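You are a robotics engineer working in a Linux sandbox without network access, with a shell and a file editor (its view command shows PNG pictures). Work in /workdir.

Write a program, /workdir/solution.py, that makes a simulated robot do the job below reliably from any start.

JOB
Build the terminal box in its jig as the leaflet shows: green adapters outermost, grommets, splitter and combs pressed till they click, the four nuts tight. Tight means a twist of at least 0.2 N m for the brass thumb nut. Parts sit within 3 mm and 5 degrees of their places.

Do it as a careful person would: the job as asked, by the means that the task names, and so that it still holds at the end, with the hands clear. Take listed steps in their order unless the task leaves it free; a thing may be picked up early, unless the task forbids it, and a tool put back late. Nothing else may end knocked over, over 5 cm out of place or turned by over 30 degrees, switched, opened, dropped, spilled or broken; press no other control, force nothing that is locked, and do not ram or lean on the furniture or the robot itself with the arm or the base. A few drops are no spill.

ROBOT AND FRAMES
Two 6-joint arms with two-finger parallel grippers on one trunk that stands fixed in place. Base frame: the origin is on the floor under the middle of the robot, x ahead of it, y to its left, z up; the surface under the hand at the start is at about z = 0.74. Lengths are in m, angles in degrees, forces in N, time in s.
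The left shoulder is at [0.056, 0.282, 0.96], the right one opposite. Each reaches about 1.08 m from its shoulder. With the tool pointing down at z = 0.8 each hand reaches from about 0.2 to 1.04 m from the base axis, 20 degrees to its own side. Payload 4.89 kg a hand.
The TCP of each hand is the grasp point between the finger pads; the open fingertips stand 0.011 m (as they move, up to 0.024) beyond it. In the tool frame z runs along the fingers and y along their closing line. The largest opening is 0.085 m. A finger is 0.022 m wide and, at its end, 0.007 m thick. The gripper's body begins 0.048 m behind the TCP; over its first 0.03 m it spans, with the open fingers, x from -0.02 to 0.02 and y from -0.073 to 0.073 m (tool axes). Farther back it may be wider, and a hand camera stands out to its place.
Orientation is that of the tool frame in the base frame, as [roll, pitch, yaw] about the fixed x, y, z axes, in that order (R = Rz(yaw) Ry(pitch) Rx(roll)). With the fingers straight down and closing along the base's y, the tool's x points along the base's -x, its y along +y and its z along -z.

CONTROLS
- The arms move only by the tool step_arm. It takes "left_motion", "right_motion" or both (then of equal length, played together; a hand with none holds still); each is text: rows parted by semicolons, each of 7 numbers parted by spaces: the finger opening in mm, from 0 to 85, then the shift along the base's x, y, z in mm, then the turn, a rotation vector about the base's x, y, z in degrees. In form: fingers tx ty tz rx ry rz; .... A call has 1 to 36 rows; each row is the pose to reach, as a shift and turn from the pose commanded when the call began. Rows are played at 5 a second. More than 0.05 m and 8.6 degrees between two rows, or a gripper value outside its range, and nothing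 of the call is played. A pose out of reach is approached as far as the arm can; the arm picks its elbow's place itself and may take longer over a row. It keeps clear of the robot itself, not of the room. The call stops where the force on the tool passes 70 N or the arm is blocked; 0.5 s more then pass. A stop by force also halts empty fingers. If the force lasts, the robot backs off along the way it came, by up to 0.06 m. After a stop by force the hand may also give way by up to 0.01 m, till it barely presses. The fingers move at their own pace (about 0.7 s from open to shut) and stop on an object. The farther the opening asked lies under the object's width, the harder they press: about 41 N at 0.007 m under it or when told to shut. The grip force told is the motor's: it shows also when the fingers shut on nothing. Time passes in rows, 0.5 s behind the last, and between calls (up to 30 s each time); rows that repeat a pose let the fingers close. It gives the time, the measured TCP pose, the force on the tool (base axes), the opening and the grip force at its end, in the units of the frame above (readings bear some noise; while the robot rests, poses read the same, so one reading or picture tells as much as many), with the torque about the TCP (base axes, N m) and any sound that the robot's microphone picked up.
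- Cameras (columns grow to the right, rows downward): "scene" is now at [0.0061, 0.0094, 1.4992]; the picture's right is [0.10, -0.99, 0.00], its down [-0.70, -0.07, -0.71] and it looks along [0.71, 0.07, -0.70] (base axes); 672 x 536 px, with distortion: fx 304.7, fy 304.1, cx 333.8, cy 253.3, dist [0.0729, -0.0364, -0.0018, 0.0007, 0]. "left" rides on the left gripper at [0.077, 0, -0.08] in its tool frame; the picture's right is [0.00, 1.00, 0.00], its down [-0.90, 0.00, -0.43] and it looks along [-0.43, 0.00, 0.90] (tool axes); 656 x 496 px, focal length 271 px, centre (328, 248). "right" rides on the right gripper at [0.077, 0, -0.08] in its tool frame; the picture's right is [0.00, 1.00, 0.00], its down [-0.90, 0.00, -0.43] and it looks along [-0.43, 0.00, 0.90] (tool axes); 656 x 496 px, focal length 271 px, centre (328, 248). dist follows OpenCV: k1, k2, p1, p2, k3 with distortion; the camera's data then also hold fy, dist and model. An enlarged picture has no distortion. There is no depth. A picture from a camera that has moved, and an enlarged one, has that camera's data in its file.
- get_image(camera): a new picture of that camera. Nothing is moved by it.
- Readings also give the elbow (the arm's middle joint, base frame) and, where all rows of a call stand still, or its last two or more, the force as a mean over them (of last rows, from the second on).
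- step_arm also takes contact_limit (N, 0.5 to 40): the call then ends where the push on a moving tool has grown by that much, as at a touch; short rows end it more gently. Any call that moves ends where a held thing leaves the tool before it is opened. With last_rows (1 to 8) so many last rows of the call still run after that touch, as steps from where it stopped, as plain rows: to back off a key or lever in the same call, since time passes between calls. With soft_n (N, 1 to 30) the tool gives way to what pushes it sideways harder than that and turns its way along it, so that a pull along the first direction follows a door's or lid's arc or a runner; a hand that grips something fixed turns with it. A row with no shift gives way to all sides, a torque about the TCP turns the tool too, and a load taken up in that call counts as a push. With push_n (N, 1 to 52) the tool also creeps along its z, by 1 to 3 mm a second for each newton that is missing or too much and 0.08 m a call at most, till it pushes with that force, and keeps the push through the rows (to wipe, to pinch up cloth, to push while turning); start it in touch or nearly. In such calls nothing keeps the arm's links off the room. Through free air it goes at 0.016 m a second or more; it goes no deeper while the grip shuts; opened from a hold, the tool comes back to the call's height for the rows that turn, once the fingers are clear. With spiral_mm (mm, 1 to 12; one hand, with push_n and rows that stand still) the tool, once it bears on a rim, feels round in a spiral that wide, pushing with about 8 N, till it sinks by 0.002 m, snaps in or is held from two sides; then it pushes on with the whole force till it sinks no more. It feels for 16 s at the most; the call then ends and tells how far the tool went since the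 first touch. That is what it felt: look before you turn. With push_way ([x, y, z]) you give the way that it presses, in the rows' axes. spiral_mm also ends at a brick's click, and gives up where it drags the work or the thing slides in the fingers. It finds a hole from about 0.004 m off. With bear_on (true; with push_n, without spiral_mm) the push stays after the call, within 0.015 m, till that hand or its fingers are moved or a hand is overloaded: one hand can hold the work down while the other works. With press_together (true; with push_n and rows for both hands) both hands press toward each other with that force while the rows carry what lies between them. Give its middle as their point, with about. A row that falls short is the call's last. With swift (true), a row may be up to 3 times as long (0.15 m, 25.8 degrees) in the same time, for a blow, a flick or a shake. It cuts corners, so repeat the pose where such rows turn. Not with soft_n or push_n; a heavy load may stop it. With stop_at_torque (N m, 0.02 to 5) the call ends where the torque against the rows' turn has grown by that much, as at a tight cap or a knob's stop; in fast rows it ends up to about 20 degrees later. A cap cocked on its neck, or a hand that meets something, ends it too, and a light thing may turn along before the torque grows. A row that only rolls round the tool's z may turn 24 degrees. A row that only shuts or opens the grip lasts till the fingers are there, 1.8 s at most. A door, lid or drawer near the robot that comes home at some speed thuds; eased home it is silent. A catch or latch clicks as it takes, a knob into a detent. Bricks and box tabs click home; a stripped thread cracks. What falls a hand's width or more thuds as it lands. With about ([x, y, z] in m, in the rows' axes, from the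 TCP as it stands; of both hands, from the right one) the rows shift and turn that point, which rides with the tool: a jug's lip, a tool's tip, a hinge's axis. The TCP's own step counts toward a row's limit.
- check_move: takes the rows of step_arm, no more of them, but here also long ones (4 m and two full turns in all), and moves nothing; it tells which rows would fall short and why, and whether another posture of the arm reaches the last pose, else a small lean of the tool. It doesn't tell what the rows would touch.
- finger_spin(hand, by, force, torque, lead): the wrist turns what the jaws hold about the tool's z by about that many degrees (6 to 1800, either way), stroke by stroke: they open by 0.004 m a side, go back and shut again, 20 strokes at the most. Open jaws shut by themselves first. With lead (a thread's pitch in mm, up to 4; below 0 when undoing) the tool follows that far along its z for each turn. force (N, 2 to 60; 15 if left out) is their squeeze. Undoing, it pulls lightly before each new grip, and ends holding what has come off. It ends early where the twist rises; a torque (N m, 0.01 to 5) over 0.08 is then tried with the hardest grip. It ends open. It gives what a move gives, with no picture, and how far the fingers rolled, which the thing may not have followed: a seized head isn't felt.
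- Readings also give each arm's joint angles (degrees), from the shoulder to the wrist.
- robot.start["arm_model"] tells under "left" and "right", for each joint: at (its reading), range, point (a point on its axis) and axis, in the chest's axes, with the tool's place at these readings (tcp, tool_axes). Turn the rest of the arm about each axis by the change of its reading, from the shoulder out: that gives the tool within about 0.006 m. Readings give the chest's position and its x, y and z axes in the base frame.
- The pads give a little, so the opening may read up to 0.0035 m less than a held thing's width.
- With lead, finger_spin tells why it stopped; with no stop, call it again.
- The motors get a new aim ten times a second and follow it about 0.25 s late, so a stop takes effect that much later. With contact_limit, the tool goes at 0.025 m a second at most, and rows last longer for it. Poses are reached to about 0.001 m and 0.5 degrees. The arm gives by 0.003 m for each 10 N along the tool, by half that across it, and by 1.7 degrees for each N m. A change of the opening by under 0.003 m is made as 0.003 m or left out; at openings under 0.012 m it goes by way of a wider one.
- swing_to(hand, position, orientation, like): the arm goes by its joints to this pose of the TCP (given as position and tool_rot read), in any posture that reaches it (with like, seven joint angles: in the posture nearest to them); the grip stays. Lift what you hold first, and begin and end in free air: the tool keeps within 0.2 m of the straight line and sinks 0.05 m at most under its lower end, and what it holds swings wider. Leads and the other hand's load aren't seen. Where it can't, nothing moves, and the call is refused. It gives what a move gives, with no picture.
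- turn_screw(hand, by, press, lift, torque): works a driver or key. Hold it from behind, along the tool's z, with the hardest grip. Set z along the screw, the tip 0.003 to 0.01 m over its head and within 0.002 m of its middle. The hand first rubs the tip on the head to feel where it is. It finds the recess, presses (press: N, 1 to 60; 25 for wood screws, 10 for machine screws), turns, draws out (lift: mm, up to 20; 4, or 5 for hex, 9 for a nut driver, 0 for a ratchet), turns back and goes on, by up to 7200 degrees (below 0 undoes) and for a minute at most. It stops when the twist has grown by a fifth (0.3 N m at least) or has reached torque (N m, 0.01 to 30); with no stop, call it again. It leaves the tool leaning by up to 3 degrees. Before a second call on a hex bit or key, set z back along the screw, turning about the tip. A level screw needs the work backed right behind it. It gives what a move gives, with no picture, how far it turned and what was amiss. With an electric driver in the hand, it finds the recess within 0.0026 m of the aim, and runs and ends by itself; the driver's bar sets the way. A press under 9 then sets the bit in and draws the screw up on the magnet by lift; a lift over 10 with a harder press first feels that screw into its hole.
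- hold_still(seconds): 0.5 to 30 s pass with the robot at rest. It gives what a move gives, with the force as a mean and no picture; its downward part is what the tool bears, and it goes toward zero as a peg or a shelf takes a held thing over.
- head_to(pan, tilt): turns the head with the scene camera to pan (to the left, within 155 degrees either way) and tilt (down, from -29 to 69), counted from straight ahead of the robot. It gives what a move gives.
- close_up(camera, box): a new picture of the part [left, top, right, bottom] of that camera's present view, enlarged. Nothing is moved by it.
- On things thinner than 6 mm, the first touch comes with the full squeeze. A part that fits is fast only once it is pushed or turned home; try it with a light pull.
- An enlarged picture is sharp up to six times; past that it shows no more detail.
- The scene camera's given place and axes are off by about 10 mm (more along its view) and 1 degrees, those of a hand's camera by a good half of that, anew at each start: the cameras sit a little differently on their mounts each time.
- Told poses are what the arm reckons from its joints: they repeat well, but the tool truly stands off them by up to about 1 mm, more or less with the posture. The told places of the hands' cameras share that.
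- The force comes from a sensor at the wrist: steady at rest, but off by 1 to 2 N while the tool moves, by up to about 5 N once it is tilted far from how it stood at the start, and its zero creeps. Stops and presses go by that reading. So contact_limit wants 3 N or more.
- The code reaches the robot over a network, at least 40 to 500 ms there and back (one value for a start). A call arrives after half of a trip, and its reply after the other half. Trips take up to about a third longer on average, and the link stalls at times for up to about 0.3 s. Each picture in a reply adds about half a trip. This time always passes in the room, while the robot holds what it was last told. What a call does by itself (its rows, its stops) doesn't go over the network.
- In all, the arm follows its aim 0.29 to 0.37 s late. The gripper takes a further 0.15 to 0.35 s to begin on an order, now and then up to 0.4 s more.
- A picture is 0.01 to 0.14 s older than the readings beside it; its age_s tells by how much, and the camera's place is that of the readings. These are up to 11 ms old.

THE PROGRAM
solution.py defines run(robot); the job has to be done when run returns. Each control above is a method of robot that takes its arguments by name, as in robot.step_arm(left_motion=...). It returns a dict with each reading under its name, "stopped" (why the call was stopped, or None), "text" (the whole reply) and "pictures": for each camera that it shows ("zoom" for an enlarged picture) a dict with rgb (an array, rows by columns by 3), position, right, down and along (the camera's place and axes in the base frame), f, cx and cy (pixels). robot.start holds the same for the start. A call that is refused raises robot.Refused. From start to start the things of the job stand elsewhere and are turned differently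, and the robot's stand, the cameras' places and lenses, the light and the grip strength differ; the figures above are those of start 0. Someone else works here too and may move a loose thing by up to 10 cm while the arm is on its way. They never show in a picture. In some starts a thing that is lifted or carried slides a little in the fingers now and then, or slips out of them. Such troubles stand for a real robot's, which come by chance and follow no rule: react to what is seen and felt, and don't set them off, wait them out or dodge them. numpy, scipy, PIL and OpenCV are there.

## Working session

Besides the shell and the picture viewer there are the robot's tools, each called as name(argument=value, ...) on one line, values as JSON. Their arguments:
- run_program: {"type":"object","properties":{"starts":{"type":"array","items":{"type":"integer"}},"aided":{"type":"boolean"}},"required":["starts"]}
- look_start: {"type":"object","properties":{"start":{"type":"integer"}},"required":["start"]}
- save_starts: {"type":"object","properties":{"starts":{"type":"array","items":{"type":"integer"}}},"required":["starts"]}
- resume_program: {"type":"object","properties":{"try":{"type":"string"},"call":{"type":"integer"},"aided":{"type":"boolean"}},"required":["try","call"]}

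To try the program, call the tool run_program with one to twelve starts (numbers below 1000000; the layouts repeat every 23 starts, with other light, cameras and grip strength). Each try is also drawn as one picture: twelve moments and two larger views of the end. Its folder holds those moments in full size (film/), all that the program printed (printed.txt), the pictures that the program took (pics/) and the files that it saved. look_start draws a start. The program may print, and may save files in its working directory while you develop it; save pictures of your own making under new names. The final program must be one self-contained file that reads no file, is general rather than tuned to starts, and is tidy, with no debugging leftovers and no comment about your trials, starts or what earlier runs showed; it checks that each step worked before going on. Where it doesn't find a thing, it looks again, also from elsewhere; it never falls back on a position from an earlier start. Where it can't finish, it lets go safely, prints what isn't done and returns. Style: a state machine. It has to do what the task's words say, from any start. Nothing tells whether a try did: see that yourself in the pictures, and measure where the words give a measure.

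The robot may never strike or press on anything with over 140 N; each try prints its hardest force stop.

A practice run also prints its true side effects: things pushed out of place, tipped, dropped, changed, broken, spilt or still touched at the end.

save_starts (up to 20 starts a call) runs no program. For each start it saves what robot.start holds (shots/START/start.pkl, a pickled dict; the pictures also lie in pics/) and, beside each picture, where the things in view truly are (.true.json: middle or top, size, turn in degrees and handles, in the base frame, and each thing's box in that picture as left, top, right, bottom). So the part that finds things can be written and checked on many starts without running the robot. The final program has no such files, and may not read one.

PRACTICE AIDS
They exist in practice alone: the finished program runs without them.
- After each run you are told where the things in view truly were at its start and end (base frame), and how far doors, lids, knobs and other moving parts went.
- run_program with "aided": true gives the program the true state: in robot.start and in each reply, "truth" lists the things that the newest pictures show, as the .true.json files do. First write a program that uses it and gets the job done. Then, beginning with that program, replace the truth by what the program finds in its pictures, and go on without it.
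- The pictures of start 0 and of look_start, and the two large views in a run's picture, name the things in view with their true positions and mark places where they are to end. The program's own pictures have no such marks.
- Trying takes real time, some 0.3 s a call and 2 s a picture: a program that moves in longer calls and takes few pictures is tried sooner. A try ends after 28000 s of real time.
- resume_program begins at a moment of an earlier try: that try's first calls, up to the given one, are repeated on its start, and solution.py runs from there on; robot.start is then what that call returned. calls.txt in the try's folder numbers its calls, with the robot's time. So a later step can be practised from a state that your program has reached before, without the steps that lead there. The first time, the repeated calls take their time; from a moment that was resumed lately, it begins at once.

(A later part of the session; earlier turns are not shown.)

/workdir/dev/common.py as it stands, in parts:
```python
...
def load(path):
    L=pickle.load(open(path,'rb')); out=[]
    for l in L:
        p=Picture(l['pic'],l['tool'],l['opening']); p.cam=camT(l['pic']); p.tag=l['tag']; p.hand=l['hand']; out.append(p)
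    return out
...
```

```bash
cd /workdir && python3 dev/sum.py 011_start1 011_start8 010; python3 - <<'E'
import pickle,glob,collections
c=collections.Counter()
for d in glob.glob('runs/0[01][0-9]*/log.pkl'):
    try: D=pickle.load(open(d,'rb'))
    except Exception as e: continue
    if not isinstance(D,dict): continue
    for e in D['log']:
        if e['reply'].get('stopped'): c[(e['call'],e['reply']['stopped'][:150])]+=1
for k,v in c.items(): print(v,k)
D=pickle.load(open('runs/011_start1/log.pkl','rb'))
for e in D['log']:
    if 'fingers' in e['where'] and 'pick' in e['where']:
        h='left' if 'left_motion' in e['args'] else 'right'
        print(e['n'],e['args'][h+'_motion'].split()[0],round(e['reply'][h+'_opening']*1000,1),e['reply'][h+'_grasp_force'],end=' | ')
E
cat runs/011_start1/calls.txt | tail -3; ls -la --time-style=full-iso runs/011_start1 runs/011_start8 runs/010_start0 | grep -E "solution|film.png|calls"
```

```text
== 011_start1
[63] grommet l  A76(69) p59 STA h70 h80(0.5 -2.7 2) A98(86) p87 h64 h67(-1.4 0.9 2) H54 P sh1.5 P P<snap> sh1.6 = 86 z0.6
[105] grommet l  A102(68) p47 STA h68 h83(-1.8 1.2 1) A100(81) p83 h65 h68 H48 P sh1.0 P<snap> sh1.0 = 83 z0.4
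[124] green ada l  A100(63) p79 h74 h75 H48 sh0.5 = 78 z0.7
[144] blue adap r  A151(77) p80 h76 h77 H50 sh0.5 = 71 z0.7
[164] blue adap r  A124(71) p82 h72 h72 H49 sh0.0 = 73 z0.5
[201] green ada r  A151(84) p78 STA h78 h78 A112(68) p77 h71 h71 H45 sh0.4 = 79 z1.4
[221] capsule l  A83(78) p81 h73 h74 H47(0.9 -0.0 0.1) sh0.4 = 86 z1.0
[281] splitter l  A92(63) p65 STA h61 h63 A132(68) p74 STA h55 h48(-2.7 4.1 3) A33(66) p72 h48 h50(-2.4 1.9 4) H44 sh1.7 P P<snap> sh0.8 = 68 z-2.2 tilt4
[300] white cas l  A467(82) p74 h80 h80 H49 sh0.0 = 87 z0.4
[326] comb l  A173(85) p89 h74 h78 H43 sh1.6 P P<snap> sh2.2 = 89 z0.3
[345] yellow ca l  A439(81) p85 h73 h73 H50(1.1 -0.4 0.4) sh-0.0 = 82 z0.6
[370] comb l  A107(80) p89 h76 h80 H46 sh2.3 P<snap> sh2.4 = 90 z0.3
[407] lid l  A278(90) p63 STA h83 h86 A253(87) p72 h76 h76 H50 sh0.5 = 90 z1.1
[427] gasket l  A800(67) p70 h77 h81(-0.8 2.6 -1) H47(1.3 -0.3 -0.3) sh0.0 = 82 z0.7 xy-1.1,-0.3
[449] cover l  A915(79) p70 h76 h76 H0 sh0.4 = 80 z0.7
[472] nut l  A84(71) p74 h82 h84 H42 sh6.4 1060 380 = 79 z2.2
[496] nut l  A101(79) p82 h81 h84 H41 sh5.8 1040 400 = 80 z1.5
[521] nut l  A82(74) p79 h81 h83 H38 sh6.0 1040 400 = 77 z1.5
[545] nut l  A75(70) p79 h81 h82 H44 sh5.7 1060 380 = 72 z2.7
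    T 771! T 726! T 726! T 720! T 8! T 14! T 0! T 0! LEA[577]
== 011_start8
[80] grommet l  A88(74) p69 STA h62 h65 A63(62) p71 STA h73 h78 A108(89) p88 h66 h71 H61 sh1.3 P P<snap> sh1.3 = 85 z1.0
[121] grommet l  A98(75) p76 STA h85 h66(4.3 -7.8 4) A101(87) p89 h72 h72 H57 sh1.3 P<snap> sh1.0 = 85 z0.5
[158] green ada l  A133(71) p74 STA h78 h79 A128(71) p87 h81 h81 H55 sh0.4 = 84 z0.4
[177] blue adap l  A112(65) p82 h82 h84 H56 sh0.9 = 85 z0.7
    A124(75) A119(73) A122(74) A121(73) A123(74) A121(73) A124(74) A123(74) A126(75) A123(74) LEA[208]
== 010_start0
[63] grommet l  A66 p70 STA h77 h77 A42 p74 h67 h68 H55 sh1.6 P P<snap> sh1.5 = 77 z3.4
[162] grommet l  A76 p47 STA h65 h64 A56 p60 STA h72 h68(-0.5 -1.4 5) A34 p34 !![102]the grommet isn't where it was!! REC[102] A66 p59 STA h68 h67 A63 p80 STA h78 h73 A72 p70 h65 h67 H51 sh1.9 P<snap> sh1.2 = 74 z3.0
[183] green ada l  A82 p88 h77 h77 H49 sh-0.1 = 77 z0.2
[202] blue adap l  A59 p76 h76 h76 H53 sh-0.5 = 80 z-0.4
[221] blue adap l  A77 p85 h78 h78 H48 sh-0.4 = 81 z0.1
[242] green ada r  A72 p82 h74 h75 H46 sh-0.3 = 81 z0.7
[262] capsule l  A76 p81 h80 h81 H49 sh0.1 = 88 z0.2
[305] splitter l  A74 p66 STA h72 h69 A71 p79 h70 h70 H44 sh1.4 P<snap> sh1.1 = 71 z-0.2 tilt4
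[327] white cas l  A87 p85 h85 h85 H49(0.1 -1.1 0.1) SPIRAL sh1.0 = 91 z2.3
[353] comb l  A86 p88 h77 h77 H51 SPIRAL sh3.6 P P<snap> sh4.2 = 66 z0.4
[374] yellow ca l  A91 p88 h84 h85 H50(-0.6 -1.1 0.2) SPIRAL sh1.6 = 92 z2.1 xy-0.2,2.1
[401] comb l  A87 p84 h78 h82 H48 sh3.3 P P<snap> sh4.2 = 85 z2.9
[439] lid l  A92 p80 STA h88 h88 A92 p85 h80 h82 H52 SPIRAL sh1.3 = 92 z2.4
[461] gasket r  A64 p59 h79 h70 H46(-1.1 1.1 0.5) sh0.2 = 82 z0.5
[482] cover l  A84 p81 h80 h80 H5 sh-0.0 = 82 z0.5
[503] nut l  A77 p82 h84 h85 H49 sh5.7 T 1060 900 408! = 77 z-1.2
[526] nut l  A77 p81 h34 h28(-5.3 9.1 2) H18 sh16.6 T 142! 0! 0! = 24 z3.1
[550] nut l  A76 p85 h86 h86 H51 sh4.7 T 1040 900 486! = 83 z-1.9
[573] nut l  A79 p84 h50 h80(3.4 -1.4 -7) H25 sh9.5 T 0! 0! 0! = 21 z1.3
    LEA[573]
16 ('step_arm', "stopped in row 4 (left hand): the force on the tool changed by as much as was asked; the commanded pose now lies on the row's line, as far along as th")
7 ('step_arm', "stopped in row 5 (left hand): the force on the tool changed by as much as was asked; the commanded pose now lies on the row's line, as far along as th")
2 ('step_arm', "stopped in row 8 (left hand): the force on the tool changed by as much as was asked; the commanded pose now lies on the row's line, as far along as th")
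1 ('step_arm', "stopped in row 4 (right hand): the force on the tool changed by as much as was asked; the commanded pose now lies on the row's line, as far along as t")
5 ('step_arm', "stopped in row 6 (left hand): the force on the tool changed by as much as was asked; the commanded pose now lies on the row's line, as far along as th")
16 ('finger_spin', 'the twist at the wrist rose to the torque asked for')
1 ('step_arm', "stopped in row 7 (left hand): the force on the tool changed by as much as was asked; the commanded pose now lies on the row's line, as far along as th")
2 ('step_arm', 'stopped in row 15 (left hand): it sank and bears again, or is held from two sides; the commanded pose is now the measured one')
30 20.000 28.1 46.9 | 46 10.000 18.0 31.3 | 72 20.000 28.1 46.8 | 89 10.000 18.0 35.5 | 114 19.400 27.2 46.8 | 134 19.400 27.2 46.8 | 154 19.400 27.2 46.5 | 174 10.000 18.0 31.7 | 190 19.400 27.2 46.7 | 211 10.000 18.0 47.3 | 230 52.000 60.0 46.7 | 246 52.000 60.0 47.2 | 264 52.000 60.0 46.2 | 290 48.000 55.9 46.5 | 310 32.000 39.9 46.9 | 335 48.000 55.9 46.8 | 355 32.000 39.9 47.1 | 379 48.000 55.9 46.4 | 396 48.000 55.9 47.1 | 416 0.000 5.3 45.0 | 437 6.000 13.9 38.7 | 458 16.600 24.8 47.0 | 482 16.600 24.5 47.0 | 506 16.600 24.5 46.8 | 530 16.600 24.8 47.4 | 577 1752.5 s step_arm
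578 1754.1 s step_arm
579 1758.6 s step_arm
-rw-r--r--  1 agent agent   12149 1970-01-01 00:00:00.000000000 +0000 calls.txt
-rw-r--r--  1 agent agent 1408014 1970-01-01 00:00:00.000000000 +0000 film.png
-rw-r--r--  1 agent agent   75738 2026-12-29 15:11:57.890060124 +0000 solution.py
-rw-r--r--  1 agent agent   12203 1970-01-01 00:00:00.000000000 +0000 calls.txt
-rw-r--r--  1 agent agent 1349715 1970-01-01 00:00:00.000000000 +0000 film.png
-rw-r--r--  1 agent agent   78392 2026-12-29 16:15:02.926858919 +0000 solution.py
-rw-r--r--  1 agent agent    4298 1970-01-01 00:00:00.000000000 +0000 calls.txt
-rw-r--r--  1 agent agent 1381675 1970-01-01 00:00:00.000000000 +0000 film.png
-rw-r--r--  1 agent agent   78392 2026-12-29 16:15:03.428513979 +0000 solution.py
```

```bash
cd /workdir && ls -la --time-style=full-iso runs/011_start1 runs/011_start8 runs/010_start0 runs/009_start0 runs/006_start0 runs/006_start11 | cut -c24-; ls -ld --time-style=full-iso runs/*; ls runs/011_start1/pics | wc -l; ls -lt --time-style=full-iso /tmp/bash_jobs.*/ | head -30 | cut -c30-
```

```text
nt   4096 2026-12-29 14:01:06.170425189 +0000 .
nt   4096 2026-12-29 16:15:03.422718944 +0000 ..
nt    104 1970-01-01 00:00:00.000000000 +0000 calls.txt
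nt   4096 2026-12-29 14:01:06.166425189 +0000 film
nt 990097 1970-01-01 00:00:00.000000000 +0000 film.png
nt  24661 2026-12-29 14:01:00.549705532 +0000 log.pkl
nt   4096 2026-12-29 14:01:00.536713512 +0000 pics
nt      0 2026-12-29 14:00:51.426424650 +0000 printed.txt
nt   4342 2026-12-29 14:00:51.132308903 +0000 solution.py



nt    4096 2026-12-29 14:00:59.578424948 +0000 .
nt    4096 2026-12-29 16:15:03.422718944 +0000 ..
nt     104 1970-01-01 00:00:00.000000000 +0000 calls.txt
nt    4096 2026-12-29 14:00:59.570424948 +0000 film
nt 1006781 1970-01-01 00:00:00.000000000 +0000 film.png
nt   24674 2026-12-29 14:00:53.358713720 +0000 log.pkl
nt    4096 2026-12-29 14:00:53.345900351 +0000 pics
nt       0 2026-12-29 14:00:43.986015379 +0000 printed.txt
nt    4342 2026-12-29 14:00:43.699998406 +0000 solution.py



nt    4096 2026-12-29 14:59:38.754553571 +0000 .
nt    4096 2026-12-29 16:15:03.422718944 +0000 ..
nt    1670 1970-01-01 00:00:00.000000000 +0000 calls.txt
nt    4096 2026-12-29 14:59:38.738553571 +0000 film
nt 1451158 1970-01-01 00:00:00.000000000 +0000 film.png
nt 1914124 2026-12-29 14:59:17.226552784 +0000 log.pkl
nt    4096 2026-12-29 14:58:42.333510023 +0000 pics
nt     382 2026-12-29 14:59:17.224686594 +0000 printed.txt
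nt   70146 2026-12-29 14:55:33.680908788 +0000 solution.py
nt    3357 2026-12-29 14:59:07.174552417 +0000 trace.txt



nt    4096 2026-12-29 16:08:22.414704288 +0000 .
nt    4096 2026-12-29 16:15:03.422718944 +0000 ..
nt   12149 1970-01-01 00:00:00.000000000 +0000 calls.txt
nt    4096 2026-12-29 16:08:22.370704286 +0000 film
nt 1408014 1970-01-01 00:00:00.000000000 +0000 film.png
nt 4418375 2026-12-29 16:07:37.378702642 +0000 log.pkl
nt   12288 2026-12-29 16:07:31.886653223 +0000 pics
nt      37 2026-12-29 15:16:26.014590386 +0000 printed.txt
nt   75738 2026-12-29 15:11:57.890060124 +0000 solution.py
nt   24011 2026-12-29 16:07:31.954702443 +0000 trace.txt



nt    4096 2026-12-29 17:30:44.198884906 +0000 .
nt    4096 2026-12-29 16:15:03.422718944 +0000 ..
nt   12203 1970-01-01 00:00:00.000000000 +0000 calls.txt
nt    4096 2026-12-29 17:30:44.154884904 +0000 film
nt 1349715 1970-01-01 00:00:00.000000000 +0000 film.png
nt 5316489 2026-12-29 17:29:58.702883243 +0000 log.pkl
nt   12288 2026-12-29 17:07:05.986532770 +0000 pics
nt       0 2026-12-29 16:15:03.294001537 +0000 printed.txt
nt   78392 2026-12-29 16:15:02.926858919 +0000 solution.py
nt   24012 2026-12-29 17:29:53.830883065 +0000 trace.txt



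nt    4096 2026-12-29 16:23:45.758738035 +0000 .
nt    4096 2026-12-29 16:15:03.422718944 +0000 ..
nt    4298 1970-01-01 00:00:00.000000000 +0000 calls.txt
nt    4096 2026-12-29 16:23:45.690738033 +0000 film
nt 1381675 1970-01-01 00:00:00.000000000 +0000 film.png
nt 3309311 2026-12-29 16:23:22.454737183 +0000 log.pkl
nt    4096 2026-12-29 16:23:16.302154521 +0000 pics
nt     268 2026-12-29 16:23:22.443013515 +0000 printed.txt
nt   78392 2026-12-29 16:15:03.428513979 +0000 solution.py
nt    8452 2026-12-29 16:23:17.586737005 +0000 trace.txt
drwxr-xr-x 4 agent agent 4096 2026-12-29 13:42:42.986384868 +0000 runs/002_start0
drwxr-xr-x 4 agent agent 4096 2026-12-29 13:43:50.322387330 +0000 runs/003_start0
drwxr-xr-x 4 agent agent 4096 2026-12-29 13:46:56.034394117 +0000 runs/004_start0
drwxr-xr-x 4 agent agent 4096 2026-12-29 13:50:55.710402877 +0000 runs/005_start0
drwxr-xr-x 4 agent agent 4096 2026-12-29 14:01:06.170425189 +0000 runs/006_start0
drwxr-xr-x 4 agent agent 4096 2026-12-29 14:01:30.678426085 +0000 runs/006_start1
drwxr-xr-x 4 agent agent 4096 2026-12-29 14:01:58.206427091 +0000 runs/006_start10
drwxr-xr-x 4 agent agent 4096 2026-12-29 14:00:59.578424948 +0000 runs/006_start11
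drwxr-xr-x 4 agent agent 4096 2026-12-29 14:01:04.970425145 +0000 runs/006_start2
drwxr-xr-x 4 agent agent 4096 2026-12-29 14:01:54.590426959 +0000 runs/006_start3
drwxr-xr-x 4 agent agent 4096 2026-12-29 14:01:03.138425078 +0000 runs/006_start4
drwxr-xr-x 4 agent agent 4096 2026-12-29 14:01:52.950426899 +0000 runs/006_start5
drwxr-xr-x 4 agent agent 4096 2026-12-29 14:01:20.950425729 +0000 runs/006_start6
drwxr-xr-x 4 agent agent 4096 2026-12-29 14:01:30.494426078 +0000 runs/006_start7
drwxr-xr-x 4 agent agent 4096 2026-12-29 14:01:57.646427070 +0000 runs/006_start8
drwxr-xr-x 4 agent agent 4096 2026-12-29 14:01:30.822426090 +0000 runs/006_start9
drwxr-xr-x 4 agent agent 4096 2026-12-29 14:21:32.038469993 +0000 runs/007_start0
drwxr-xr-x 4 agent agent 4096 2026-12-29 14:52:09.206537140 +0000 runs/008_start0
drwxr-xr-x 4 agent agent 4096 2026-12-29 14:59:38.754553571 +0000 runs/009_start0
drwxr-xr-x 4 agent agent 4096 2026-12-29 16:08:22.414704288 +0000 runs/010_start0
drwxr-xr-x 4 agent agent 4096 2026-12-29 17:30:44.198884906 +0000 runs/011_start1
drwxr-xr-x 4 agent agent 4096 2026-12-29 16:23:45.758738035 +0000 runs/011_start8
298

 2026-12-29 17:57:53.345104533 +0000 374c711a6484
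```

```bash
cd /workdir && python3 - <<'E'
import os,glob,pickle,time
d='runs/011_start1'
D=pickle.load(open(d+'/log.pkl','rb'))
files=[f for f in sorted(glob.glob(d+'/pics/*.png'),key=lambda f:int(f.split('/')[-1].split('_')[0])) if not f.split('/')[-1].startswith('000_')]
es=[e for e in D['log'] if 'pic' in e]
t0=os.path.getmtime(d+'/solution.py')
for e,f in zip(es,files):
    if 'check' in e['where']: print(e['n'],'real %.0f'%(os.path.getmtime(f)-t0),'sim',[x['reply']['clock'] for x in D['log'][:e['n']] if 'clock' in x['reply']][-1],end=' | ')
print(); 
for e in D['log']:
    if e['call']=='finger_spin': print(e['n'],e['args'],e['reply']['clock'],e['reply']['fingers rolled'],e['reply']['strokes'])
print(D['log'][465]['reply']['text'][-600:])
E
```

```text
63 real -1798560903 sim 155.4 | 105 real -1798560903 sim 234.6 | 124 real -1798560903 sim 266.9 | 144 real -1798560903 sim 303.3 | 164 real -1798560903 sim 336.8 | 201 real -1798560903 sim 398.8 | 221 real -1798560903 sim 436.2 | 281 real -1798560903 sim 545.5 | 300 real -1798560903 sim 578.6 | 326 real -1798560903 sim 621.2 | 345 real -1798560903 sim 655.2 | 370 real -1798560903 sim 694.8 | 407 real -1798560903 sim 759.2 | 427 real -1798560903 sim 793.1 | 449 real -1798560903 sim 832.4 | 472 real -1798560903 sim 972.8 | 496 real -1798560903 sim 1111.8 | 521 real -1798560903 sim 1252.2 | 545 real -1798560903 sim 1393.8 | 
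468 {'hand': 'left', 'by': 1440, 'force': 20, 'lead': 1} 928.6 1060.0 7
469 {'hand': 'left', 'by': 380.0, 'force': 20, 'lead': 1} 968.5 380.0 4
492 {'hand': 'left', 'by': 1440, 'force': 20, 'lead': 1} 1067.8 1040.0 7
493 {'hand': 'left', 'by': 400.0, 'force': 20, 'lead': 1} 1107.7 400.0 4
517 {'hand': 'left', 'by': 1440, 'force': 20, 'lead': 1} 1207.8 1040.0 7
518 {'hand': 'left', 'by': 400.0, 'force': 20, 'lead': 1} 1248.0 400.0 4
541 {'hand': 'left', 'by': 1440, 'force': 20, 'lead': 1} 1350.6 1060.0 7
542 {'hand': 'left', 'by': 380.0, 'force': 20, 'lead': 1} 1390.0 380.0 4
548 {'hand': 'left', 'by': 900, 'force': 20, 'lead': 1, 'torque': 0.3} 1462.8 771.0 7
552 {'hand': 'left', 'by': 900, 'force': 20, 'lead': 1, 'torque': 0.3} 1532.5 726.0 7
556 {'hand': 'left', 'by': 900, 'force': 20, 'lead': 1, 'torque': 0.3} 1601.8 726.0 7
560 {'hand': 'left', 'by': 900, 'force': 20, 'lead': 1, 'torque': 0.3} 1670.7 720.0 7
564 {'hand': 'left', 'by': 900, 'force': 20, 'lead': 1, 'torque': 0.3} 1690.5 8.0 2
568 {'hand': 'left', 'by': 900, 'force': 20, 'lead': 1, 'torque': 0.3} 1711.4 14.0 2
572 {'hand': 'left', 'by': 900, 'force': 20, 'lead': 1, 'torque': 0.3} 1731.4 0.0 2
576 {'hand': 'left', 'by': 900, 'force': 20, 'lead': 1, 'torque': 0.3} 1751.1 0.0 2
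.8, 38.3, 0.0, 85.9, 124.1, 89.8, 9.7]
left_elbow: [0.318, 0.3679, 1.294]
right_position: [0.5499, -0.4998, 1.0499]
right_tool_rot: [179.9, -0.2, -179.8]
right_force: [-0.1, 0.7, 0.9]
right_mean force: [-0.08, 0.74, 0.83]
right_torque: [-0.07, -0.03, 0.01]
right_opening: 0.0852
right_grasp_force: 0.1
right_joint angles: [-24.9, -0.3, 0.0, 103.9, 103.5, 90.0, -25.1]
right_elbow: [0.061, -0.4131, 1.3851]
left joints allow a turn about the tool's z of: [180.0, -160.0]
chest position: [-0.0001, 0.0, 0.9599]
chest axes: [[1.0, 0.0, 0.0], [0.0, 1.0, 0.0], [0.0, 0.0, 1.0]]
head pan, tilt: [2.5, 42.1]
```

```bash
cd /workdir && grep -E "^\[2(2[2-9]|[3-7][0-9]|8[01])\]" runs/011_start1/trace.txt | cut -c1-170 | grep -v step_arm; python3 dev/show.py 011_start1 s0.75 c2 261 263 268 281
```

```text
[224]     sup 92(63) -45(34) -47(31) -52(34)
[224]     plan left stage [634.25  57.27] -> [644.13  60.66] tilt 0 roll -129->-39 w 60.0 op 72.0 cpu 1.3
[224] PICK splitter left t=442
[226]      fit_loose [-0.1  0.  -0.2  0.   0.  -0.1] sup [0.63 0.65] 767
[231] STAGE splitter left t=455
[233]      fit_held [-0.  -0.1  0.1 -0.   0.4  0.2] sup 0.61 367
[233]      fit_held [-0.1  0.2  1.1 -0.6 -2.4 -0.3] sup 0.63 363
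[237]     plan left stage [634.25  57.27] -> [634.25  57.27] tilt 45 roll -42->-123 w 60.0 op 72.0 cpu 0.1
[237] AIM splitter left t=466
[240]     sup 132(68) 29(49) -17(47) -193(4)
[240]     plan left stage [634.29  57.63] -> [634.29  57.63] tilt 44 roll -42->-123 w 60.0 op 72.0 cpu 0.9
[240] PICK splitter left t=468
[242]      fit_loose [ 0.1 -0.  -0.4  0.   0.   0. ] sup [0.68 0.74] 686
[247] STAGE splitter left t=482
[249]      fit_held [ 1.   0.4  0.   0.1  0.1 -0.2] sup 0.55 288
[249]      fit_held [-2.7  0.2  4.1 -1.8  3.1 -0.1] sup 0.48 288
[254]     plan left final [634.29  57.63] -> [832.46 130.71] tilt 0 roll 50->-11 w 60.0 op 72.0 cpu 0.0
[254] AIM splitter left t=497
[258]     sup 33(66) -35(56) -39(55) -166(2)
[258]     plan left final [633.31  60.13] -> [832.46 130.71] tilt 0 roll 48->-11 w 60.0 op 72.0 cpu 0.7
[258] PICK splitter left t=506
[260]      fit_loose [0.1 0.  0.6 0.  0.  0.1] sup [0.66 0.72] 609
[265] INSERT splitter left t=519
[267]      fit_held [ 0.1  0.3  0.   0.1 -0.  -0.2] sup 0.48 298
[267]      fit_held [-2.4  0.2  1.9  0.3  4.2 -0.1] sup 0.50 301
[268]      fit_housing [ 0.8 -0.3  0.2  0.   0.   0. ] sup 0.44 3171
[272]     short 1.74 [-2.3, 0.5, 4.1]
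[272] PRESS splitter left t=530
[278]     short 0.84 [-1.1, 0.6, 1.9]
[278] CHECK splitter left t=542
[281]      fit_seated [-0.4  0.1 -2.2  0.2  4.2  0.3] sup 0.68 236
[281]     plan left final [828.89 539.81] -> [781.47 112.66] tilt 0 roll 16->75 w 56.0 op 68.0 cpu 0.1
[281] AIM white cassette left t=546
```

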